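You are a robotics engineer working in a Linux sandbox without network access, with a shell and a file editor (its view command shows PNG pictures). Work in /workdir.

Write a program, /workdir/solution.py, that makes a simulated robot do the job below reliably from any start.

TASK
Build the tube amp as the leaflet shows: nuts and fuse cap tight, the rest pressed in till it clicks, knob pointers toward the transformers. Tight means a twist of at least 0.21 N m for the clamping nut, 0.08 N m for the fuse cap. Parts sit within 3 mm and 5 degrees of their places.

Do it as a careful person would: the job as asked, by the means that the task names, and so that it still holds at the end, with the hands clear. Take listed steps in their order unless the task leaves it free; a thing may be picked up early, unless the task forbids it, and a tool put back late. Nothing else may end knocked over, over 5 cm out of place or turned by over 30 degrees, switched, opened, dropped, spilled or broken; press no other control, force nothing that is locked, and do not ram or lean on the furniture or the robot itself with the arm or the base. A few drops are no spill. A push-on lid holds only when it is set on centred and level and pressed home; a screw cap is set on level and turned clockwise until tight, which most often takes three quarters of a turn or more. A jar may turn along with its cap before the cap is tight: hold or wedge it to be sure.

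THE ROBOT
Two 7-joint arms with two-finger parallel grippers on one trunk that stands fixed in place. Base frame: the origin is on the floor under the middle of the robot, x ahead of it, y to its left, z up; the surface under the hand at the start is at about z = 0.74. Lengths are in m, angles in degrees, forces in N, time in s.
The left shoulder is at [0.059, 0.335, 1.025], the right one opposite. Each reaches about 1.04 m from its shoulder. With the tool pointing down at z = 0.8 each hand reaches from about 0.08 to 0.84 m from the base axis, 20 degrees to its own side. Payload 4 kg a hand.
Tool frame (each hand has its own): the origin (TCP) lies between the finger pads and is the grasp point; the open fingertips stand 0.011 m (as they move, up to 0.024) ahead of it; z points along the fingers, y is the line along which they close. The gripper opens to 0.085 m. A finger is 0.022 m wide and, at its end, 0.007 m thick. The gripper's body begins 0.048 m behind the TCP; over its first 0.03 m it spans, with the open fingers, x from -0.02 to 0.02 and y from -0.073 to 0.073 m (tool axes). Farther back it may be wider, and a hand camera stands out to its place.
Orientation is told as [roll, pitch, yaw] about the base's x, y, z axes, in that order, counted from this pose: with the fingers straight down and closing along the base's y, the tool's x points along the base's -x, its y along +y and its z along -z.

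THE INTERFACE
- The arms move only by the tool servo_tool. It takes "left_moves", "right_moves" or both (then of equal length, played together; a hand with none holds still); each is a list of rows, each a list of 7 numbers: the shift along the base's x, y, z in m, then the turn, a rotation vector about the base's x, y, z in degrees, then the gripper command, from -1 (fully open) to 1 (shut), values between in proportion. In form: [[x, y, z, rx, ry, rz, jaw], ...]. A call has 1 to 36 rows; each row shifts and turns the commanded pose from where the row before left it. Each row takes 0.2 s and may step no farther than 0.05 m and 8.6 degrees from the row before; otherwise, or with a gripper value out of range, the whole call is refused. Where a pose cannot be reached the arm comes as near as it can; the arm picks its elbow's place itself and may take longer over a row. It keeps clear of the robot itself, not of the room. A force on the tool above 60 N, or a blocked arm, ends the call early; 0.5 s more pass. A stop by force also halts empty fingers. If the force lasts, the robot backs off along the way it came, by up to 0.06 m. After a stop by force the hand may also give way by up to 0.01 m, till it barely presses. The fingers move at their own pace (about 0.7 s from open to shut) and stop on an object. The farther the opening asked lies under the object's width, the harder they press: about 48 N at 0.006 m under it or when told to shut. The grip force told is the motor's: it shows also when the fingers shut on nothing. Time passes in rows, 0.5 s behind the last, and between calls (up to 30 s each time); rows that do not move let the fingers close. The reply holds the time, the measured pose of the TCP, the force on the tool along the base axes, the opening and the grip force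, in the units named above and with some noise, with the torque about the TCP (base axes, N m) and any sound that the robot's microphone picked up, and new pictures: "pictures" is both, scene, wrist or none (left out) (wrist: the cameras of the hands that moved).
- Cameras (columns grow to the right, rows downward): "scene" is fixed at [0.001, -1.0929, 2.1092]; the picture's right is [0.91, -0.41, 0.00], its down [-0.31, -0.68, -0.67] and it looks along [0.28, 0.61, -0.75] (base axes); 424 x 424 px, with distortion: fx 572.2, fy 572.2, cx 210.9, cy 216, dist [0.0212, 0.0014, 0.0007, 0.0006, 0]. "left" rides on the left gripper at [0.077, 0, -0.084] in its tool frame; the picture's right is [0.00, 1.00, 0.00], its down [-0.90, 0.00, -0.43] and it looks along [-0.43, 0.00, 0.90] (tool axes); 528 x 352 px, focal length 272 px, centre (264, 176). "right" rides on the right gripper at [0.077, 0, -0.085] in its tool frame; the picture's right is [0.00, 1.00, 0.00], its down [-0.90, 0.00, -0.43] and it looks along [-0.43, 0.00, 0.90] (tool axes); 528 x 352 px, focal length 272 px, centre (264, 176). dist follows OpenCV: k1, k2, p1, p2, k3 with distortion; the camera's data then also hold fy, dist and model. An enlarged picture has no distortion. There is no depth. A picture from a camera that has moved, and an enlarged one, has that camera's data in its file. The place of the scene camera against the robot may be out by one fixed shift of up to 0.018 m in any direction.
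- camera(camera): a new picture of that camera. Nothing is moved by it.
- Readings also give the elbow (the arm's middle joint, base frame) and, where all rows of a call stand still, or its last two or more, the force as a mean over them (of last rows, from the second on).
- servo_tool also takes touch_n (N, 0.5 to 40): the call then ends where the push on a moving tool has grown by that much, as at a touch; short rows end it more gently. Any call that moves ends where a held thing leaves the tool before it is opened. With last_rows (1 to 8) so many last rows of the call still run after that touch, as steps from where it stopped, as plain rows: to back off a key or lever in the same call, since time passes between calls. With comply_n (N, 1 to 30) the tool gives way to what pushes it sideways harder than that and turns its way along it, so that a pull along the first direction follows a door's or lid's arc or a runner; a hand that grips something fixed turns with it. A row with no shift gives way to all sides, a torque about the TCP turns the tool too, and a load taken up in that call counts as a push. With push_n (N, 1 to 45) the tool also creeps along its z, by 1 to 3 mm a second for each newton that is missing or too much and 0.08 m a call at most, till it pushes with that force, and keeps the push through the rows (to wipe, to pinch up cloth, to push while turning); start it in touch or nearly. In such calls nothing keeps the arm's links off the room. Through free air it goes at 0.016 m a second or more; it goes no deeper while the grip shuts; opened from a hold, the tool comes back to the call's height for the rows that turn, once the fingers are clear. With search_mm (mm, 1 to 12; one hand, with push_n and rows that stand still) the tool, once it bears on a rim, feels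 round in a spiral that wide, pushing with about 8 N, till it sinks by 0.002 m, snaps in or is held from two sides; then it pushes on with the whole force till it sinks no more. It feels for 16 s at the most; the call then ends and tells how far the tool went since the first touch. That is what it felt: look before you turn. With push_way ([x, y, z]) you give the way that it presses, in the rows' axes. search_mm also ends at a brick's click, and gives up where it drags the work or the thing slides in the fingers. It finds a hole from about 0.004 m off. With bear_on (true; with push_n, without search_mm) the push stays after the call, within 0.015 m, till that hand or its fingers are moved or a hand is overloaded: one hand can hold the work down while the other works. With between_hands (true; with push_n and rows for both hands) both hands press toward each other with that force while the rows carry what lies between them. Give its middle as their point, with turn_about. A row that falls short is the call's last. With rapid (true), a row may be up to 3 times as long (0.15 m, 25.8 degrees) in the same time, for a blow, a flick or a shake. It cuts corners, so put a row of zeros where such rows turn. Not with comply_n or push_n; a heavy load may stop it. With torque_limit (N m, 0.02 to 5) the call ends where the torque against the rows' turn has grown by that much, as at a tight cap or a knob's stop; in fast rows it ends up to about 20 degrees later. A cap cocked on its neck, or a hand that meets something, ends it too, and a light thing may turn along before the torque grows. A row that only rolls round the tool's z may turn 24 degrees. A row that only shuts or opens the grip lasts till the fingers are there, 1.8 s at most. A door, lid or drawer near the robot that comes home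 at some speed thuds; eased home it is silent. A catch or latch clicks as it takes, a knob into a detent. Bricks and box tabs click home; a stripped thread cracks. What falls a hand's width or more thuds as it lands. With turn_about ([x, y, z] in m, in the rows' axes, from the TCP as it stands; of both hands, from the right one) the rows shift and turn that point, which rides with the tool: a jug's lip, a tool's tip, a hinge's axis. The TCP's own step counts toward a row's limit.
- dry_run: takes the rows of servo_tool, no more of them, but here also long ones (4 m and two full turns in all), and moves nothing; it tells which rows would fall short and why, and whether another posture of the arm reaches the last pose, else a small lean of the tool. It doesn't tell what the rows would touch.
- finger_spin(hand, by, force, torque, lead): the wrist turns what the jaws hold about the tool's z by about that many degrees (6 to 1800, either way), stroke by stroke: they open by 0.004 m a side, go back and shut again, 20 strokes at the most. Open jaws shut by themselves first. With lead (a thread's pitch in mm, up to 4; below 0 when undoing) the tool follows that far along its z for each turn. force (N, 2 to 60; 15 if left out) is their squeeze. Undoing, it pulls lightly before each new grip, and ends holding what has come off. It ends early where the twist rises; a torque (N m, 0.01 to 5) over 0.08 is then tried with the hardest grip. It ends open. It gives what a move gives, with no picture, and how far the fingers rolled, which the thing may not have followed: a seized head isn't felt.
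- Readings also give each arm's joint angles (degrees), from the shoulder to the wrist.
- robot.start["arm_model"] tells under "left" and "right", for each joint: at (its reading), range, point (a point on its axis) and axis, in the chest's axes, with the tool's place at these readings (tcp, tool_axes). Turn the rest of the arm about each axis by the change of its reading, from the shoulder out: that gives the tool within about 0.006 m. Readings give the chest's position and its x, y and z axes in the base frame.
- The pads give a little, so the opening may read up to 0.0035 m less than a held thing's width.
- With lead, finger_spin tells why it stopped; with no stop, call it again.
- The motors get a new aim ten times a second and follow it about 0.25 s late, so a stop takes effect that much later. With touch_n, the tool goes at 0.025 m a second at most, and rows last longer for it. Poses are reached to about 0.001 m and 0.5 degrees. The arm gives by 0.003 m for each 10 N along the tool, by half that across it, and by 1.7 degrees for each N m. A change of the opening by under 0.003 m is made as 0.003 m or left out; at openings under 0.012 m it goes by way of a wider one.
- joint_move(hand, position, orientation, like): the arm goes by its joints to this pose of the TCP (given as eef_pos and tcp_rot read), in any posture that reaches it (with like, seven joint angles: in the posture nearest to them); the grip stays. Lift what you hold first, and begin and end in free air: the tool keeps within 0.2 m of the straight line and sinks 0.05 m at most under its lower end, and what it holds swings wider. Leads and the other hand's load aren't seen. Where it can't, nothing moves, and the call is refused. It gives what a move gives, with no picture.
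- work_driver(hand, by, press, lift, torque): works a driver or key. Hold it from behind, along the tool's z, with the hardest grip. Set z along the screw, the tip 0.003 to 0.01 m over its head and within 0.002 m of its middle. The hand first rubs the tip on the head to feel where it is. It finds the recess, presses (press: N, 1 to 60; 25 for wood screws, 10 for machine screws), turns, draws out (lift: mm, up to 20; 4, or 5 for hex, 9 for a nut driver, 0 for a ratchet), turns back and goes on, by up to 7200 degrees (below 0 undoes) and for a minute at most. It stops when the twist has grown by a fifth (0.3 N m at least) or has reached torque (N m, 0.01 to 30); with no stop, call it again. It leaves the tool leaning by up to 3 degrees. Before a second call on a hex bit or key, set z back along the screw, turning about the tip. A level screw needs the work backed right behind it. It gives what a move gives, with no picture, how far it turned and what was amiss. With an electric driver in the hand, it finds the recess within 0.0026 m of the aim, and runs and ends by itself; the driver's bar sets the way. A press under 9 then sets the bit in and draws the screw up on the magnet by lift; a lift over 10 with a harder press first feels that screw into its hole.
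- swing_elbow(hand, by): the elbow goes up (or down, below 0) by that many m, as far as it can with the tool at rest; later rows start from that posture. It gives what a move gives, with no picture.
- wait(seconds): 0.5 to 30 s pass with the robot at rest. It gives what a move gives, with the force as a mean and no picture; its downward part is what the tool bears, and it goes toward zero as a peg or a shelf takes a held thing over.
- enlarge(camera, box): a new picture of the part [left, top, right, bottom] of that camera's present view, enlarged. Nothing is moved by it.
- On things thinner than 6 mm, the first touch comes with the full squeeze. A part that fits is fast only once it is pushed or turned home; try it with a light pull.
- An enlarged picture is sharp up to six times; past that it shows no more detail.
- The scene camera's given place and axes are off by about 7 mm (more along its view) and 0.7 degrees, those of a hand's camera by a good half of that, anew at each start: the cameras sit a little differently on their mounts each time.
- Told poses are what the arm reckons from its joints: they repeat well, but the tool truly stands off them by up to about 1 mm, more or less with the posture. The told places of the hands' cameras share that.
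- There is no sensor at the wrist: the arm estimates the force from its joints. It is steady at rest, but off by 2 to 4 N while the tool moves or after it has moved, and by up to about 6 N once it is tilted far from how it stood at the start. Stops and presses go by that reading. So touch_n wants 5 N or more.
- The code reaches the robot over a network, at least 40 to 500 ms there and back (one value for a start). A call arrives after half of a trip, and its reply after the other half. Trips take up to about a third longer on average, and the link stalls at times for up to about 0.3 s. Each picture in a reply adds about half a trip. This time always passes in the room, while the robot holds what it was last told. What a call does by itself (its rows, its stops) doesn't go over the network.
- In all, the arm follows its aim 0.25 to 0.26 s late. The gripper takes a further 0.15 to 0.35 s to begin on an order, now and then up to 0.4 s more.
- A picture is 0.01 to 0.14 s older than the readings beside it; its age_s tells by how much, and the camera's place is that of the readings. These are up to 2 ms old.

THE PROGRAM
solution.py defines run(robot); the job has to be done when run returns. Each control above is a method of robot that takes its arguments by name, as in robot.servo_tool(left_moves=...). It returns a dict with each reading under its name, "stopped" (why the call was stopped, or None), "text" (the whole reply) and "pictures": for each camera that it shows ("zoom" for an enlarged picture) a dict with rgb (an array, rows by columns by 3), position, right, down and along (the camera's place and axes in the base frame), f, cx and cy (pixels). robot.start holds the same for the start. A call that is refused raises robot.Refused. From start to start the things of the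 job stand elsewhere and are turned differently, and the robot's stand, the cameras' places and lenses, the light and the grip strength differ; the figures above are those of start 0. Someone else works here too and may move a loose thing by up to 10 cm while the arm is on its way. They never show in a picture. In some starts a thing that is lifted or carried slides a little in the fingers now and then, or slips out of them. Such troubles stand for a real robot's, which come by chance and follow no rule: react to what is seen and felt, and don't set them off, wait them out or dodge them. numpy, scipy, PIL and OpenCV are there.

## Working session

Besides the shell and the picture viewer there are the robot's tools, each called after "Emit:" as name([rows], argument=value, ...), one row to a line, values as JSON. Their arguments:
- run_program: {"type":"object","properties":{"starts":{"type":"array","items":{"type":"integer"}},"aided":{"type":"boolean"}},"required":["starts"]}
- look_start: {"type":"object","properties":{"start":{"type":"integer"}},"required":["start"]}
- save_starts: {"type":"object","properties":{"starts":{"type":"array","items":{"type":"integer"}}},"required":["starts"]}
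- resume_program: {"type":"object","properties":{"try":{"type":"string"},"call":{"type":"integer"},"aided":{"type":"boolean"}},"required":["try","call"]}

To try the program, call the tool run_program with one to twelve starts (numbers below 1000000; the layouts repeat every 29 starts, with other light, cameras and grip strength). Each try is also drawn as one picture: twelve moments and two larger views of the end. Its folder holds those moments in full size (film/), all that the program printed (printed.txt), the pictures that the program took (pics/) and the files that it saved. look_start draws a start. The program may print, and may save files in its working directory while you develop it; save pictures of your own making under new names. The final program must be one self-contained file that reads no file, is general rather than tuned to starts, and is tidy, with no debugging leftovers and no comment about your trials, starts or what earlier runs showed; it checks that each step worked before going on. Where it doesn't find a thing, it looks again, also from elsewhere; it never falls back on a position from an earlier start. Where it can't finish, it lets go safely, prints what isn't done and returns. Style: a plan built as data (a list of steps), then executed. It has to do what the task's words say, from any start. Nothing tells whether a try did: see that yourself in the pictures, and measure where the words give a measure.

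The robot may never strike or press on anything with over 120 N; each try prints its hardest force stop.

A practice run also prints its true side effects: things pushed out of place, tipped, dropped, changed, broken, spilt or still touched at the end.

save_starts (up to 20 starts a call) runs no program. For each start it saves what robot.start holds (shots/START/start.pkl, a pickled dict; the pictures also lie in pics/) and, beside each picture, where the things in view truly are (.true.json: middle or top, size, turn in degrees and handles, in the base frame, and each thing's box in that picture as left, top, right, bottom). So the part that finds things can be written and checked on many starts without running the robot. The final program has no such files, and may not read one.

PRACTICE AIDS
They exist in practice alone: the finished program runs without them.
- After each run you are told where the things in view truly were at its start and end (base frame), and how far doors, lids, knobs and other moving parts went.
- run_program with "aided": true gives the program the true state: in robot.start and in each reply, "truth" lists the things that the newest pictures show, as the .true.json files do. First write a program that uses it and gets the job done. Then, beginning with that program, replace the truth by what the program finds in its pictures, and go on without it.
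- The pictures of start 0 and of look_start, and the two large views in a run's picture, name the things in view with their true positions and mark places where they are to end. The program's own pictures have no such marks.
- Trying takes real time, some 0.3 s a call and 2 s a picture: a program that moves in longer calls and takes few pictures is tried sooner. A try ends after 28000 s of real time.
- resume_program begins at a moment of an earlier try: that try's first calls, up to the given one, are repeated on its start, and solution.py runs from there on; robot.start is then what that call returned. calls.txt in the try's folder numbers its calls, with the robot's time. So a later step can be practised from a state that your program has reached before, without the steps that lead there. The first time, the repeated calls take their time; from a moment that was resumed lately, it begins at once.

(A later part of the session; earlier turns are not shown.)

```bash
cd /workdir && cat src/55_spotter.py src/60_finding.py src/70_bench.py
```

```text
# ---------------------------------------------------------------- spotting parts in a picture

LAYERS = [(5, 2, 1, 6), (3, 2, 1, 12), (3, 1, 1, 12), (3, 2, 1, 24), (3, 1, 1, 24), (3, 1, 2, 24),
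          (3, 1, 3, 24), (3, 1, 1, 24), (1, 1, 1, 32)]      # kernel, stride, dilation, fields
LABELS = KINDS + [MIDDLE_OCTAL]
TILE_PIXEL, TILE_CELL = 0.75 * MM, 8


@dataclass(eq=False)
class Sighting:
    """Something seen along a ray, with a guess at its axis."""
    label: object
    score: float
    picture: Picture
    ray: np.ndarray
    line: np.ndarray        # the axis as an outer product, which has no sign
    way: np.ndarray         # the evidence for its sign

    def miss(self, point):
        return np.linalg.norm(np.cross(point - self.picture.eye.p, self.ray))


class Spotter:
    """A small convolutional net whose kernels work in all four quarter turns.

    For each cell of a picture it tells which part has its middle there, and how its axis points.
    """

    def __init__(self):
        stream = io.BytesIO(zlib.decompress(base64.b85decode("".join(WEIGHTS.split()))))

        def take(*shape):
            scale = np.frombuffer(stream.read(4), np.float32)
            return np.frombuffer(stream.read(int(np.prod(shape))), np.int8).reshape(shape) * scale

        self.kernels, turns, before = [], 1, 3
        for size, _, _, fields in LAYERS:
            kernel = take(size, size, turns, before, fields)
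            turned = np.stack([np.rot90(np.roll(kernel, k, 2), k) for k in range(4)], 4)
            self.kernels.append((turned.reshape(-1, 4 * fields), np.tile(take(fields), 4)))
            turns, before = 4, fields
        self.head = take(4 * before, len(LABELS) + 11), take(len(LABELS) + 11)

    def maps(self, tile):
        level = np.log(tile.astype(np.float32) + 24)
        grey = level.mean(2)
        x = 2 * (grey - cv2.blur(grey, (81, 81)))[..., None] + 4 * (level - grey[..., None])
        for (size, stride, dilation, _), (kernel, bias) in zip(LAYERS, self.kernels):
            pad = dilation * (size // 2)
            padded = np.pad(x, ((pad, pad), (pad, pad), (0, 0)))
            windows = np.lib.stride_tricks.sliding_window_view(padded, (2 * pad + 1,) * 2, (0, 1))
            windows = windows[::stride, ::stride, :, ::dilation, ::dilation].transpose(0, 1, 3, 4, 2)
            y = (windows.reshape(-1, len(kernel)) @ kernel + bias).reshape(*windows.shape[:2], -1)
            x = np.maximum(y + x if y.shape == x.shape else y, 0)
        return x @ self.head[0] + self.head[1]

    def sightings(self, picture):
        """What the picture shows at about the distance of its target."""
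        eye, target = picture.eye, picture.target
        view = axes(target - eye.p, eye.R[:, 0])
        focal = np.linalg.norm(target - eye.p) / TILE_PIXEL
        lens = np.array([[picture.f, 0, picture.centre[0]], [0, picture.f, picture.centre[1]], Z])
        onto = lens @ eye.R.T @ view @ np.diag([1, 1, focal])
        corners = np.linalg.solve(onto, [[0, PICTURE[0]] * 2, [0, 0, PICTURE[1], PICTURE[1]], [1] * 4])
        corners = np.clip(corners[:2] / corners[2], -200, 200)
        first, size = corners.min(1), np.ptp(corners, axis=1).astype(int)
        onto = onto @ np.array([[0.5, 0, first[0] - 0.25], [0, 0.5, first[1] - 0.25], Z])
        tile = cv2.warpPerspective(picture.rgb, onto, (2 * size).tolist(), borderValue=(90, 90, 90),
                                   flags=cv2.WARP_INVERSE_MAP | cv2.INTER_LINEAR)
        maps = self.maps(cv2.resize(tile, size.tolist(), interpolation=cv2.INTER_AREA))
        heat = 0.5 + 0.5 * np.tanh(maps[..., :len(LABELS)] / 2)
        peaks = (heat > 0.2) & (heat == ndimage.maximum_filter(heat, (5, 5, 1)))
        found = []
        for row, column, k in np.argwhere(peaks):
            offset, way, line = np.split(maps[row, column, len(LABELS):], [2, 5])
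            ray = unit(view @ [*(first + TILE_CELL * (offset + [column, row])), focal])
            if picture.shows(eye.p[None] + ray, 6)[0]:
                own = axes(ray, view[:, 0])
                line = own @ line[[[0, 1, 2], [1, 3, 4], [2, 4, 5]],] @ own.T
                found.append(Sighting(LABELS[k], heat[row, column, k], picture, ray, line, own @ way))
        return found


def meeting_point(sightings, level):
    """Where the rays come closest; a single ray ends at the given height."""
    normal, known = np.outer(Z, Z) * 1e-3, Z * level * 1e-3
    for sighting in sightings:
        across = np.eye(3) - np.outer(sighting.ray, sighting.ray)
        normal, known = normal + across, known + across @ sighting.picture.eye.p
    return np.linalg.solve(normal, known)


def common_axis(sightings):
    axis = np.linalg.eigh(sum(s.line * s.score for s in sightings))[1][:, -1]
    return axis if sum(s.way * s.score for s in sightings) @ axis > 0 else -axis


def gather(sightings, level):
    """Splits sightings of one kind into those of the same thing; yields them with its place."""
    while sightings:
        options = []
        for two in itertools.combinations_with_replacement(sightings, 2):
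            point = meeting_point(two, level)
            same = [s for s in sightings if s.miss(point) < 6 * MM]
            if same and -0.035 < point[2] - level < 0.13:
                worth = sum(s.score * (1 - (s.miss(point) / 0.009) ** 2) for s in same)
                options.append((worth - 3 * abs(point[2] - level), same))
        same = max(options, key=lambda option: option[0])[1]
        yield same, meeting_point(same, level)
        sightings = [s for s in sightings if s not in same]
# ---------------------------------------------------------------- finding things

@dataclass(eq=False)
class Part:
    kind: Kind
    pose: Pose
    trust: float = 0.0      # how likely it is to be there
    support: float = 0.0    # how well its outline lies on edges in the views
    sureness: float = 0.0   # the evidence that it is not the other way round
    views: list = field(default_factory=lambda: [None])


def level(pose):
    return Pose(pose.p, axes(Z, pose.R[:, 0]))


def fit_chassis(guess, pictures, spreads, reach):
    fit = fit_solid(CHASSIS, guess, pictures[:1], spreads, reach)
    return fit_solid(CHASSIS, fit.pose, pictures, [3, 3, 3, 1, 1, 1], 2 * MM, wobble=0.01 * MM)


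def solve_mount(views):
    """From the told camera and the chassis as fitted in each view: the true mount and the chassis."""
    start = level(views[0][1])

    def misfit(x):
        chassis, mount = start.nudged(x[:6]), Pose().nudged(x[6:])
        seen = [told @ mount @ told.inverse() @ fitted for told, fitted in views]
        errors = [[*(pose.p - chassis.p) / MM, *turn_vector(pose.R @ chassis.R.T)] for pose in seen]
        scaled = np.array(errors) / [0.3, 0.3, 0.3, 0.12, 0.12, 0.06]
        return np.concatenate([scaled.ravel(), x[3:5] / 0.001, x[6:9] / 0.004, x[9:] / 0.006])

    x = least_squares(misfit, np.zeros(12), x_scale=1e-3, loss="soft_l1", f_scale=2).x
    return Pose().nudged(x[6:]), level(start.nudged(x[:6]))


def fit_leaflet(chassis, pictures):
    """Finds the leaflet behind the chassis by its white margins and dark drawings."""
    paper = [(y, z) for y in (-204, -100, 0, 100, 204) for z in range(20, 190, 15)]
    paper += [(y, 11) for y in range(-200, 201, 20)]
    other = [(y + dy, z) for y in (-150, -50, 50, 150) for dy in (-20, 0, 20) for z in (55, 142)]
    other += [(y, z) for y in (-220, 220) for z in range(10, 100, 15)]
    other += [(y, -6) for y in range(-200, 201, 20)]
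    marks = np.array([(0, y, z) for y, z in paper + other]) * MM @ LEAFLET_LEAN.T
    signs = np.repeat([1.0, -1.0], [len(paper), len(other)])
    feet = np.mgrid[0.13:0.23:0.006, -0.17:0.17:0.006, TABLE_LEVEL:0:1].reshape(3, -1).T
    guesses = []
    for yaw in range(-16, 17, 2):
        points = chassis.outer(feet[:, None] + marks @ turn(Z, yaw).T)
        scores = np.zeros(len(feet))
        for picture in pictures:
            white, seen = np.log(picture.colours(points, 2)[..., 2] + 30), picture.unmasked(points)
            white -= ((white * seen).sum(1) / (seen.sum(1) + 1e-6))[:, None]
            scores += np.clip(white, -0.4, 0.4) * seen @ signs
        guesses.append((scores.max(), chassis @ Pose(feet[scores.argmax()], turn(Z, yaw))))
    guesses = [pose for _, pose in sorted(guesses, key=lambda guess: -guess[0])[:3]]
    guesses += [guesses[0] @ place(0, column) for column in (-100.5, 100.5)]
    sheet, around = Group([(LEAFLET_LINES, Pose(R=LEAFLET_LEAN))]), Group([(CHASSIS, chassis)])
    fits = [fit_solid(sheet, guess, pictures, [5, 5, 0.5, 0.05, 0.05, 1.5], 8 * MM, around)
            for guess in guesses]
    return max(fits, key=lambda fit: fit.support)


def turn_to_pointer(pose, pictures):
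    """Turns a knob's frame so that its x axis runs along the white pointer."""
    spins = np.arange(0, 360, 4)
    stroke = np.outer(np.linspace(3, 10, 8) * MM, X) + Z * KNOB.top
    points = pose.outer(np.array([stroke @ turn(Z, spin).T for spin in spins]))
    white = np.zeros(len(spins))
    for picture in pictures:
        if angle(picture.eye.p - pose.p, pose.z) < 75:
            shade = np.log(picture.colours(points, 0).mean((1, 2)) + 10)
            white += (shade - np.median(shade)) * picture.unmasked(points).all(1)
    return pose @ Pose(R=turn(Z, spins[white.argmax()]))


def fit_part(kind, guess, pictures, around, rough=True):
    """Fits a part to pictures, from a rough guess or from a pose that was fitted before."""
    spin = 5 if kind.symmetry else 0.01
    if kind in REVERSIBLE and guess.z[2] < 0:
        guess = guess @ Pose(R=DOWN)
    if rough:
        spins = range(0, 180, 30) if kind is LINK else [0]
        shape = KNOB.body if kind is KNOB else kind.look
        fits = [fit_solid(shape, guess @ Pose(R=turn(Z, start)), pictures,
                          [3, 3, 3, 9, 9, 12 if kind is LINK else 0.01], 5 * MM, around)
                for start in spins]
        guess = max(fits, key=lambda fit: fit.support).pose
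    if kind is KNOB:
        guess = turn_to_pointer(guess, pictures)
    fit = fit_solid(kind.look, guess, pictures, [1, 1, 1, 3, 3, spin], 2 * MM, around)
    if angle(fit.pose.z, Z) < 3:
        upright = fit_solid(kind.look, level(fit.pose), pictures, [1, 1, 1, 0.01, 0.01, spin],
                            1.2 * MM, around)
        if upright.support > fit.support - 0.03:
            return upright
    return fit
# ---------------------------------------------------------------- the bench, and ways through it

PARKED = np.array([0.0, -15, 0, 60, 0, 60, 0])      # the posture of the arm that is not at work
APPROACH, LIFT = 0.08, 0.07                         # the straight ways to a grasp and up from it
ROBOT_STAND = solids(Box((-200, -450, -600), (130, 450, -270)), Box((-120, -70, -300), (50, 70, 800)),
                     *(Box((5, y - 55, -300), (115, y + 55, 60)) for y in (-330, 330)))


class Bench:
    """What is known of the room, with the two arms in it. One arm works at a time."""

    def __init__(self, robot):
        self.arms = [Arm(robot, "left"), Arm(robot, "right")]
        self.chest = Pose(robot.start["chest position"])
        self.active = None
        self.frame = Pose([0.45, -0.1, 0.8])        # a wary guess, till the chassis is found
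        self.leaflet = None
        self.loose, self.mounted = [], []
        self.failed = []                            # tool poses that did not work in this step

    def other(self, arm):
        return self.arms[self.arms[0] is arm]

    def surroundings(self):
        if self.leaflet is None:
            stands = [self.frame @ place(150, y, -60) for y in (-140, 140)]
        else:
            stands = [self.leaflet]
        return Group([(FLOORS, self.frame), (SURROUNDINGS, self.frame), (ROBOT_STAND, self.chest)]
                     + [(LEAFLET_STAND, stand @ Pose(R=LEAFLET_LEAN)) for stand in stands])

    def fixtures(self):
        """The chassis with what is mounted on it, and the racks."""
        return Group([(CHASSIS, self.frame), (FITTINGS, self.frame)]
                     + [(part.kind.body, part.pose) for part in self.mounted])

    def obstacles(self, without=()):
        """All that a hand can meet."""
        return Group([(self.surroundings(), Pose()), (self.fixtures(), Pose())]
                     + [(part.kind.body, part.pose) for part in self.loose if part not in without])

    def bad_luck(self, tool):
        """A cost for a tool pose that is like one at which something went wrong."""
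        return sum(8 * np.exp(-np.sum((failed.R - tool.R) ** 2) / 0.6) for failed in self.failed
                   if np.linalg.norm(failed.p - tool.p) < 0.1)

    def rise(self, kind, goal):
        """How far above its goal a part is brought, so that it clears what stands around."""
        if goal.p[2] + kind.bottom < self.frame.p[2] - 0.02:
            return LIFT
        top = max([part.pose.p[2] + part.kind.top for part in self.mounted] + [self.frame.p[2] + 0.037])
        return round(top + 0.02 - goal.p[2] - kind.bottom, 3)

    def room(self, arm, other_posture=PARKED):
        """All that an arm's links can meet."""
        linkage, posture = self.other(arm).linkage, other_posture[None]
        hand = carried(BODY_BALLS[BODY_BALLS[:, 3] > 0.02], linkage.tools(posture)[0])
        spheres = np.vstack([linkage.balls(posture)[0], hand])
        return Group([(self.surroundings(), Pose())] + [(Ball(r), Pose(p)) for *p, r in spheres])

    @staticmethod
    def postures(arm, tools, room):
        """Postures at the first tool pose from which the others are in easy reach, with costs."""
        families = [arm.linkage.postures(tool) for tool in tools]
        if any(family is None for family in families):
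            return np.zeros((0, 7)), np.zeros(0)
        families = np.array(families)
        spheres = arm.linkage.balls(families[:, :len(SWIVELS)].reshape(-1, 7))
        spheres = spheres.reshape(len(tools), len(SWIVELS), -1, 4)
        hands = np.array([tool.outer(-0.1 * Z) for tool in tools])[:, None, None]
        to_hand = np.linalg.norm(spheres[:, :, :2, :3] - hands, axis=3).min(2) - 0.15
        gaps = np.tile(np.minimum(clearance(room, spheres, 0.05), to_hand).min(0), 2)
        change = abs(families - families[0]).max((0, 2))
        costs = np.max([Linkage.strain(family) for family in families], 0)
        costs += np.where(gaps > 0.015, (0.05 - gaps) * 50, np.inf)
        costs += np.where(change < 50, np.maximum(change - 25, 0) / 15, np.inf)
        return families[0][costs < np.inf], costs[costs < np.inf]

    @staticmethod
    def nearest(options, start):
        """The best of those postures for an arm that comes from start, with its cost."""
        postures, costs = options
        if len(costs) == 0:
            return None, np.inf
        change = abs(postures - start)
        costs = costs + change.max(1) / 150 + change[:, :6].sum(1) / 400
        return postures[costs.argmin()], costs.min()

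    def route(self, arm, start, goal, obstacles, room, error=np.zeros(3), detours=3):
        """Postures that lead from start to goal in the clear; None if none are found.

        error is how far the tool truly is from where the linkage puts it at start.
        """
        shares = np.linspace(0, 1, int(abs(goal - start).max() / 2.5) + 3)[:, None]
        path = start + (goal - start) * shares
        tools = [tool.shifted(error * (1 - s)) for tool, s in zip(arm.linkage.tools(path), shares)]
        hand = arm.balls()
        gaps = np.minimum(clearance(obstacles, np.array([carried(hand, tool) for tool in tools])),
                          clearance(room, arm.linkage.balls(path)))
        places = np.array([tool.p for tool in tools])
        ends = [gaps[k] + 0.2 * np.linalg.norm(places - places[k], axis=1) for k in (0, -1)]
        lack = np.minimum(np.minimum(*ends), 0.025) - 2 * MM - gaps
        if lack.max() <= 0:
            bow = np.linalg.norm(places - places[0] - (places[-1] - places[0]) * shares, axis=1)
            if bow.max() < 0.14 and places[:, 2].min() > places[[0, -1], 2].min() - 0.03:
                return [goal]
            vias, detours = [path[len(path) // 2]], detours + 1
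        elif detours:
            k = lack.argmax()
            away = np.clip(self.frame.p + [-0.08, 0, 0] - places[k], -0.1, 0.1) * [1, 1, 0]
            vias = [self.nearest(self.postures(arm, [tools[k].shifted(shift)], room), path[k])[0]
                    for shift in (0.08 * Z, away + 0.15 * Z)]
        else:
            return None
        for via in vias:
            if via is None or clearance(obstacles, carried(hand, arm.linkage.tools(via[None])[0])) < 0.01:
                continue
            first = self.route(arm, start, via, obstacles, room, error, detours - 1)
            second = first and self.route(arm, via, goal, obstacles, room, detours=detours - 1)
            if second:
                return first + second
        return None

    def follow(self, arm, goal, posture, roundabout=False):
        """Takes an arm to a posture along a clear route."""
        room = self.room(arm, self.other(arm).joints)
        obstacles = Group([(self.obstacles(), Pose())]
                          + [member for member in room.members if isinstance(member[0], Ball)])
        error = arm.tool.p - arm.linkage.tools(arm.joints[None])[0].p
        route = None if roundabout else self.route(arm, arm.joints, posture, obstacles, room, error)
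        if route is None:
            high = np.append(PARKED[:6], (arm.joints[6] + posture[6]) / 2)
            legs = [self.route(arm, arm.joints, high, obstacles, room, error),
                    self.route(arm, high, posture, obstacles, room)]
            if not all(legs):
                raise Trouble(f"no clear way for the {arm.side} arm")
            route, roundabout = legs[0] + legs[1], True
        try:
            for via in route[:-1]:
                arm.swing(arm.linkage.tools(via[None])[0], via)
            arm.swing(goal, posture)
        except Refusal:
            if roundabout:
                raise
            self.follow(arm, goal, posture, roundabout=True)

    def park(self, arm):
        if abs(arm.joints - PARKED)[[1, 3, 5]].max() > 12:
            posture = np.append(PARKED[:6], np.clip(arm.joints[6], -150, 150))
            self.follow(arm, arm.linkage.tools(posture[None])[0], posture)

    def travel(self, arm, tools, posture=None):
        """Takes an arm to the first tool pose, in a posture that serves for the others too."""
        self.park(self.other(arm))
        self.active = arm
        if posture is None:
            posture, _ = self.nearest(self.postures(arm, tools, self.room(arm)), arm.joints)
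        if posture is None:
            raise Trouble(f"out of the {arm.side} arm's reach")
        self.follow(arm, tools[0], posture)
```

```bash
cd /workdir && cat src/75_lookout.py src/90_job.py
```

```text
# ---------------------------------------------------------------- looking

SIGHT = unit(CAMERA.R @ [0, -0.15, 1])      # a line of sight that is well clear of the fingers
PART_LEVEL = -0.036                         # where the middle of a loose part mostly lies


def viewpoint(target, distance, yaw, pitch):
    """The tool pose at which the camera looks at target."""
    attitude = turn(Z, yaw) @ turn(Y, pitch) @ DOWN
    return Pose(target - attitude @ (CAMERA.p + SIGHT * distance), attitude)


def likeness(eye, target, pictures):
    """How many of the pictures saw target from about the same direction as eye."""
    return sum(np.exp(-(angle(eye - target, p.eye.p - target) / 18) ** 2) for p in pictures)


class Lookout:
    """Keeps the bench's knowledge up to date with the hand cameras."""

    def __init__(self, bench):
        self.bench, self.spotter = bench, Spotter()

    def stand_by(self, target, distances, before, arms=None, shape=None):
        """Takes an arm to where its camera sees target, from another side than before."""
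        bench, options = self.bench, []
        obstacles, fixtures = bench.obstacles(), bench.fixtures()
        marks = target[None] + 0.005 * Z if shape is None else shape
        for arm in arms or bench.arms:
            room = bench.room(arm)
            across = max(0, (bench.frame.p[1] - target[1]) * arm.sign - 0.03)
            start = arm.joints if arm is bench.active else PARKED
            for distance, yaw, pitch in itertools.product(distances, range(0, 360, 30), (0, -18, 25)):
                tool = viewpoint(target, distance, yaw, pitch)
                eye = tool.outer(CAMERA.p)
                cost = 4 * likeness(eye, target, before) + 6 * fixtures.hides(marks, eye).mean()
                cost += 15 * (distance - distances[0]) + 15 * across + (arm is not bench.active)
                options.append((cost, arm, tool, room, start))
        ranked = []
        for cost, arm, tool, room, start in sorted(options, key=lambda option: option[0]):
            if len(ranked) > 3 and cost > min(ranked, key=lambda option: option[0])[0]:
                break
            if clearance(obstacles, carried(arm.balls(), tool)) > 0.02:
                posture, effort = bench.nearest(bench.postures(arm, [tool], room), start)
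                if posture is not None:
                    ranked.append((cost + effort, arm, tool, posture))
        if not ranked:
            raise Trouble("no place to look from")
        _, arm, tool, posture = min(ranked, key=lambda option: option[0])
        bench.travel(arm, [tool], posture)
        arm.rest()
        return arm

    def spot_chassis(self, arm):
        """Looks for the chassis from where the arm stands; its pose, or None."""
        for x, y in itertools.product((0.46, 0.6), (0, -0.13, 0.13)):
            target = np.array([x, y, self.bench.frame.p[2]])
            if not arm.sees(target):
                continue
            for sighting in self.spotter.sightings(arm.photo(target, 0.2)):
                if sighting.label is not MIDDLE_OCTAL:
                    continue
                middle = meeting_point([sighting], target[2] + 5 * MM) - 5 * MM * Z
                pictures = [arm.photo(), arm.photo(middle, 0.2)]
                guess = Pose(middle, axes(Z, common_axis([sighting]))) @ MIDDLE_OCTAL.inverse()
                fits = [fit_chassis(guess @ Pose(R=turn(Z, yaw)), pictures, [5, 5, 5, 0.5, 0.5, 4], 0.012)
                        for yaw in (-12, -6, 0, 6, 12)]
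                best = max(fits, key=lambda fit: fit.support)
                if best.support > 0.35:
                    return level(best.pose)
        return None

    def find_chassis(self):
        bench, before = self.bench, []
        frame = self.spot_chassis(bench.arms[0]) or self.spot_chassis(bench.arms[1])
        while frame is None and len(before) < 5:
            arm = self.stand_by(np.array([0.52, 0, 0.8]), [0.36], before, bench.arms[1:])
            before.append(arm.photo())
            frame = self.spot_chassis(arm)
        if frame is None:
            raise Trouble("the chassis is not to be seen")
        bench.frame = frame

    def calibrate(self, arm):
        """Finds how the arm's camera sits, from views of the chassis in several attitudes."""
        bench, views = self.bench, []
        for yaw, pitch in ((10, -20), (90, 30), (180, 35), (190, -10), (265, 25), (50, 0), (140, 0)):
            if len(views) == 5:
                break
            try:
                bench.travel(arm, [viewpoint(bench.frame.p, 0.27, yaw * arm.sign, pitch)])
            except Trouble:
                continue
            arm.rest()
            pictures = [arm.photo(), arm.photo(bench.frame.p, 0.19)]
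            fit = fit_chassis(bench.frame, pictures, [5, 5, 5, 0.5, 0.5, 1], 0.01)
            if fit.support > 0.4:
                views.append((pictures[0].told, fit.pose))
        if len(views) < 3:
            raise Trouble(f"the {arm.side} camera cannot be calibrated")
        arm.mount, arm.chassis = solve_mount(views)
        bench.frame = arm.chassis.toward(bench.other(arm).chassis or arm.chassis, 0.5)

    def find_leaflet(self):
        bench, pictures = self.bench, []
        for y in (-0.13, 0.13, -0.2, 0.2):
            target = bench.frame.outer([0.19, y, -0.02])
            pictures.append(self.stand_by(target, [0.36, 0.42], pictures).photo())
            fit = fit_leaflet(bench.frame, pictures) if len(pictures) % 2 == 0 else None
            if fit and fit.support > 0.35:
                bench.leaflet = fit.pose
                return

    def survey(self, targets, before=()):
        """Looks at each target from two sides and takes in what lies there."""
        bench, taken = self.bench, [[] for _ in targets]
        fixtures = bench.fixtures()
        for first, target in enumerate(targets):
            for _ in range(2):
                if len(taken[first]) >= 2:
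                    break
                earlier = taken[first] + [p for p in before if np.allclose(p.target, target)]
                try:
                    arm = self.stand_by(target, [0.3, 0.36], earlier)
                except Trouble:
                    break
                eye = arm.tool.outer(CAMERA.p)
                for spot, pictures in zip(targets, taken):
                    fresh = len(pictures) < 2 and likeness(eye, spot, pictures) < 0.5
                    open_view = angle(eye - spot, Z) < 38 and not fixtures.hides(spot[None], eye)[0]
                    if spot is target or fresh and open_view and arm.sees(spot, 0.075):
                        pictures.append(arm.photo(spot, 0.21))
        pictures = sum(taken, [])
        self.study(pictures)
        return pictures

    def survey_bench(self, before=()):
        bench = self.bench
        side = bench.active.sign
        spots = [(x, y * side, PART_LEVEL)
                 for k, y in enumerate((0.42, 0.28, 0.14, 0, -0.14, -0.28, -0.42))
                 for x in (-0.17, -0.05, 0.07, 0.18)[::(-1) ** k] if abs(x) > 0.1 or abs(y) > 0.2]
        return self.survey(list(bench.frame.outer(spots)), before)

    def study(self, pictures):
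        """Brings the list of loose parts into line with these pictures."""
        bench = self.bench
        sightings = [s for picture in pictures for s in self.spotter.sightings(picture)
                     if all(s.miss(part.pose.p) > 0.01 for part in bench.mounted)]
        found = []
        for kind in KINDS:
            own = [s for s in sightings if s.label is kind]
            for same, point in gather(own, bench.frame.p[2] + PART_LEVEL):
                part = Part(kind, Pose(point, axes(common_axis(same))), sum(s.score for s in same))
                found.append((part, same))
        fixtures, fresh = bench.fixtures(), []
        for part, same in sorted(found, key=lambda entry: -entry[0].trust):
            rivals = [new for new, _ in fresh] + (bench.loose if len(same) == 1 else [])
            if part.trust > 0.45 and not any(overlap(part, rival, same) for rival in rivals):
                fresh.append((part, same))
        kept = [old for old in bench.loose if not any(overlap(old, new) for new, _ in fresh)
                and sum(self.in_view(old, picture, fixtures) for picture in pictures) < 2]
        bench.loose = kept + [part for part, _ in fresh]
        for part, same in fresh:
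            views = [s.picture for s in sorted(same, key=lambda s: -s.score)[:3]]
            fit = fit_part(part.kind, part.pose, views, self.around(part))
            part.pose, part.support, part.views = fit.pose, fit.support, views
            part.sureness = sum(s.way * s.score for s in same) @ fit.pose.z
            part.trust = min(part.trust, 1.5) * fit.support
        bench.loose = [part for part in bench.loose if part.support > 0.25]

    @staticmethod
    def in_view(part, picture, fixtures):
        point = part.pose.p[None] + 0.005 * Z
        return picture.shows(point, 40)[0] and not fixtures.hides(point, picture.eye.p)[0]

    def around(self, part):
        """What may hide a part from a camera."""
        near = [other for other in self.bench.loose
                if other is not part and np.linalg.norm(other.pose.p - part.pose.p) < 0.1]
        return Group([(self.bench.fixtures(), Pose())] + [(o.kind.body, o.pose) for o in near])

    def inspect(self, part):
        """Takes a close look at a part; gives it as it lies now, or None if it is gone."""
        bench, pictures, arms = self.bench, [], None
        while len(pictures) < 4:
            target = part.pose.p
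            shape = carried(part.kind.skin, part.pose)[:, :3]
            arm = self.stand_by(target, [0.23, 0.29], pictures, arms, shape[shape[:, 2] > target[2]])
            pictures.append(arm.photo(target, 0.13))
            arms = [arm]
            if len(pictures) < 2:
                continue
            self.study(pictures)
            near = [new for new in bench.loose if new.kind is part.kind and new.views[0] in pictures]
            if not near:
                if len(pictures) > 2:
                    break
                continue
            part = min(near, key=lambda new: np.linalg.norm(new.pose.p - target))
            sure = part.kind in REVERSIBLE or part.sureness > 3
            if len(part.views) > 1 and part.support > 0.3 and (sure or len(pictures) == 4):
                return part
        bench.loose = [other for other in bench.loose if other is not part]
        return None

    def confirm(self, part, picture):
        """Checks by one more picture that a part still lies there, and refines its pose."""
        around = self.around(part)
        own = [view for view in part.views if view.side == picture.side] or part.views
        fit = fit_part(part.kind, part.pose, own + [picture], around, rough=False)
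        alone = fit_solid(part.kind.look, fit.pose, [picture], [0.4, 0.4, 0.4, 0.3, 0.3, 0.01],
                          1.2 * MM, around)
        if alone.support < 0.55 * part.support or np.linalg.norm(alone.pose.p - part.pose.p) > 3 * MM:
            raise Trouble(f"the {part.kind.name} is no longer where it was")
        part.pose = fit.pose

    def check_load(self, arm):
        """Sees how the part sits in the fingers."""
        load = arm.load
        picture = arm.photo(arm.tool.outer(load.pose.p), 2 * load.kind.body.reach + 0.03)
        centre = Pose(load.pose.p)
        solid = Group([(load.kind.look, centre.inverse() @ load.pose)])
        tight = fit_solid(solid, arm.tool @ centre, [picture], [.3, .2, .3, .2, .5, .2], 1.2 * MM)
        fit = fit_solid(solid, arm.tool @ centre, [picture], [2, .3, 2, .3, 4, .3], 4 * MM)
        change = (arm.tool @ centre).inverse() @ fit.pose
        if fit.support > max(0.3, tight.support + 0.08):
            load.pose = centre @ change @ centre.inverse() @ load.pose
        if load.kind is KNOB:
            spun = fit_solid(solids(POINTER), arm.tool @ load.pose, [picture], [.3, .3, .3, .1, .1, 4], 1.5 * MM)
            print("  spin", round(spun.support, 2), turn_vector((arm.tool @ load.pose).R.T @ spun.pose.R).round(1))
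        print("  load", round(tight.support, 2), round(fit.support, 2), (change.p / MM).round(1), turn_vector(change.R).round(1), (fit.doubt[[0, 2]] / MM).round(2), np.degrees(fit.doubt[4]).round(2))

    def check_chassis(self, arm, step):
        """The chassis as this arm sees it near a socket, in its present posture."""
        picture = arm.photo(arm.chassis.outer(step.socket.p), 0.11)
        around = Group([(part.kind.body, part.pose) for part in self.bench.mounted]
                       + [(arm.load.kind.body, arm.tool @ arm.load.pose)])
        fit = fit_solid(CHASSIS, arm.chassis, [picture], [1, 1, 0.1, 0.01, 0.01, 0.02], 2 * MM,
                        around, wobble=0.01 * MM)
        print("  chassis", round(fit.support, 2), (arm.chassis.inner(fit.pose.p) / MM).round(2))
        return fit.pose if fit.support > 0.25 else arm.chassis


def overlap(part, other, sightings=()):
    """Whether two findings must be of the same thing."""
    apart = np.linalg.norm(part.pose.p - other.pose.p)
    if len(sightings) == 1:
        apart = sightings[0].miss(other.pose.p)
    return apart < (0.018 if part.kind is other.kind else 0.01)
# ---------------------------------------------------------------- handling the parts

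class Builder:
    """Carries out the steps."""

    def __init__(self, robot):
        self.bench = Bench(robot)
        self.lookout = Lookout(self.bench)

    def prepare(self):
        self.lookout.find_chassis()
        for arm in self.bench.arms:
            self.lookout.calibrate(arm)
        self.lookout.find_leaflet()
        self.lookout.survey_bench()

    def fetch(self, step, detours):
        """A loose part for this step, as a close look shows it, with its next move."""
        bench = self.bench
        for known in sorted((p for p in bench.loose if p.kind is step.kind), key=lambda p: -p.trust):
            part = self.lookout.inspect(known)
            move = part and Planner(bench, part, step).next_move(detours)
            if move:
                return part, move
        raise Trouble("no part that can be taken")

    def pick(self, part, move):
        arm, hold, bench = move.arm, move.hold, self.bench
        bench.travel(arm, [backed(part.pose @ hold.tool, APPROACH)], move.posture)
        arm.grip(move.opening)
        self.lookout.confirm(part, arm.photo(part.pose.p, 0.11))
        grasp = part.pose @ hold.tool
        arm.slide(backed(grasp, 0.025), rest=2)
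        if not arm.slide(grasp, rest=3, touch_n=10):
            arm.slide(backed(grasp, APPROACH))
            raise Trouble("the fingers met something on the way to the " + part.kind.name)
        missed = grasp.inner(arm.tool.p) * [1, 0, 1]
        arm.grip(0)
        arm.rest()
        if not -4.5 * MM < arm.opening - hold.width < 2.5 * MM:
            arm.grip(max(move.opening, arm.opening + 6 * MM))
            arm.slide(backed(grasp, APPROACH))
            raise Trouble(f"the fingers did not close on the {part.kind.name}")
        bench.loose.remove(part)
        arm.load = Part(part.kind, hold.tool.inverse().shifted(-missed))
        arm.slide(grasp.shifted(0.02 * Z), 0.007)
        arm.slide(grasp.shifted(LIFT * Z))

    def bring(self, arm, goal, rise):
        tool = goal @ arm.load.pose.inverse()
        self.bench.travel(arm, [tool.shifted(rise * Z), tool, backed(tool, 0.06)])

    def let_go(self, arm, width):
        part = Part(arm.load.kind, arm.tool @ arm.load.pose, trust=2, support=0.5)
        arm.load = None
        self.bench.loose.append(part)
        arm.grip(width + RELEASE)
        arm.rest()
        arm.slide(backed(arm.aim, 0.06), 0.01)
        return part

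    def put_down(self, arm, move):
        self.bring(arm, move.goal, LIFT)
        arm.rest()
        self.lookout.check_load(arm)
        tool = move.goal @ arm.load.pose.inverse()
        arm.slide(tool.shifted(0.012 * Z), rest=2)
        arm.slide(tool.shifted(-1 * MM * Z), 0.003, rest=2, touch_n=7)
        self.let_go(arm, move.hold.width)

    def insert(self, arm, move, step, rise):
        """Lowers the held part into its socket; gives the seat as this arm sees it."""
        self.bring(arm, move.goal, rise)
        spin = (self.bench.frame @ step.seat).inverse() @ move.goal
        hover = (step.depth * MM + 0.015) * Z
        arm.slide((move.goal @ arm.load.pose.inverse()).shifted(hover), rest=4)
        self.lookout.check_load(arm)
        seat = self.lookout.check_chassis(arm, step) @ step.seat @ spin
        tool = seat @ arm.load.pose.inverse()
        entry = tool.shifted((step.depth + 3) * MM * Z)
        arm.slide(entry, 0.005, rest=4)
        free, arm.clicked = arm.force, False
        aimed = tool.shifted((entry.p - arm.tool.p) * [1, 1, 0])
        arm.slide(aimed.shifted(-3 * MM * Z), 0.003, rest=3, touch_n=8)
        print("  touch", ((arm.tool.p - tool.p) / MM).round(1), (arm.force - free).round(1), arm.clicked)
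        if not step.torque and (arm.tool.p - tool.p)[2] > max(step.depth - 20, 0.7 * step.depth) * MM:
            arm.rows([STILL] * 5, push_n=10, search_mm=4, push_way=[0, 0, -1])
            print("  search", ((arm.tool.p - tool.p) / MM).round(1), arm.force - free, arm.clicked)
            arm.relax(free)
        arm.slide(Pose(arm.tool.p, tool.R), rest=2)
        return seat

    def screw(self, arm, step, seat):
        tool = seat @ arm.load.pose.inverse()
        for _ in range(3):
            arm.read(arm.robot.finger_spin(hand=arm.side, by=1440, force=25, torque=step.torque * 1.4, lead=1))
            print("  screw", ((arm.tool.p - tool.p) / MM).round(1), arm.stopped)
            if arm.stopped:
                break
        arm.aim = arm.tool

    def press_home(self, part, arm):
        """Presses on a part's top with the closed fingertips."""
        bench = self.bench
        top = part.pose.outer(part.kind.top * Z)
        width = 0.028 if part.kind is TRANSFORMER else 0
        options = []
        for yaw in range(0, 360, 30):
            tool = Pose(top + Z * fingertip(width), turn(Z, yaw) @ DOWN)
            tools = [tool.shifted(0.04 * Z), tool]
            posture, cost = bench.nearest(bench.postures(arm, tools, bench.room(arm)), arm.joints)
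            if clearance(bench.obstacles(without=part), carried(hand_balls(width), tool)) > 3 * MM:
                options.append((cost, yaw, tools, posture))
        _, _, tools, posture = min(options)
        arm.grip(width)
        bench.travel(arm, tools, posture)
        arm.slide(tools[1].shifted(0.015 * Z), rest=3)
        arm.slide(tools[1].shifted((tools[1].p - arm.tool.p) * [1, 1, 0] - 3 * MM * Z), 0.003, rest=2, touch_n=7)
        print("  top", ((arm.tool.p - tools[1].p) / MM).round(1), arm.force.round(1))
        arm.slide(Pose(arm.tool.p, tools[1].R), rest=2)
        arm.press(47, tools[1].p[2] - 4 * MM)
        arm.slide(tools[0])

    def mount(self, arm, move, step, rise):
        bench = self.bench
        seat = self.insert(arm, move, step, rise)
        if step.torque:
            self.screw(arm, step, seat)
        elif step.kind is not FUSE:
            arm.press(24, (seat @ arm.load.pose.inverse()).p[2] - 4 * MM)
        part = self.let_go(arm, move.hold.width)
        part.pose = seat
        if not (step.torque or step.kind in REVERSIBLE or arm.clicked):
            self.press_home(part, arm)
        bench.loose.remove(part)
        pictures = []
        for _ in range(2):
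            pictures.append(self.lookout.stand_by(seat.p + 0.01 * Z, [0.23, 0.29], pictures, [arm]).photo(seat.p, 0.14))
        fit = fit_part(part.kind, seat, pictures, self.lookout.around(part))
        print("  seen", (seat.inner(fit.pose.p) / MM).round(1), round(angle(fit.pose.z, Z), 1), turn_vector(seat.R.T @ fit.pose.R)[2].round(1), round(fit.support, 2), arm.clicked)
        bench.mounted.append(part)

    def recover(self):
        for arm in self.bench.arms:
            if arm.load:
                width = arm.opening
                arm.slide(arm.tool.shifted(0.05 * Z))
                planner = Planner(self.bench, arm.load, PLAN[0])
                hold = Hold(arm.load.pose.inverse(), width, 0, 0)
                planner.part = Part(arm.load.kind, arm.tool @ arm.load.pose)
                _, goal = planner.placing(arm, hold, planner.standing(hold) + planner.lying(hold), arm.joints)
                self.put_down(arm, Move(arm, hold, 0, None, goal, 0))

    def do(self, step):
        for detours in range(4):
            try:
                part, move = self.fetch(step, detours)
                rise = Planner(self.bench, part, step).rise(move.goal)
                self.pick(part, move)
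                if move.final:
                    self.mount(move.arm, move, step, rise)
                    return True
                self.put_down(move.arm, move)
            except Trouble as trouble:
                print(f"{step.kind.name}: {trouble}")
                self.recover()
                if "no part" in str(trouble):
                    if detours:
                        return False
                    self.lookout.survey_bench()
        return False


def run(robot):
    builder = Builder(robot)
    builder.prepare()
    for step in PLAN:
        print(step.kind.name, builder.do(step))
```

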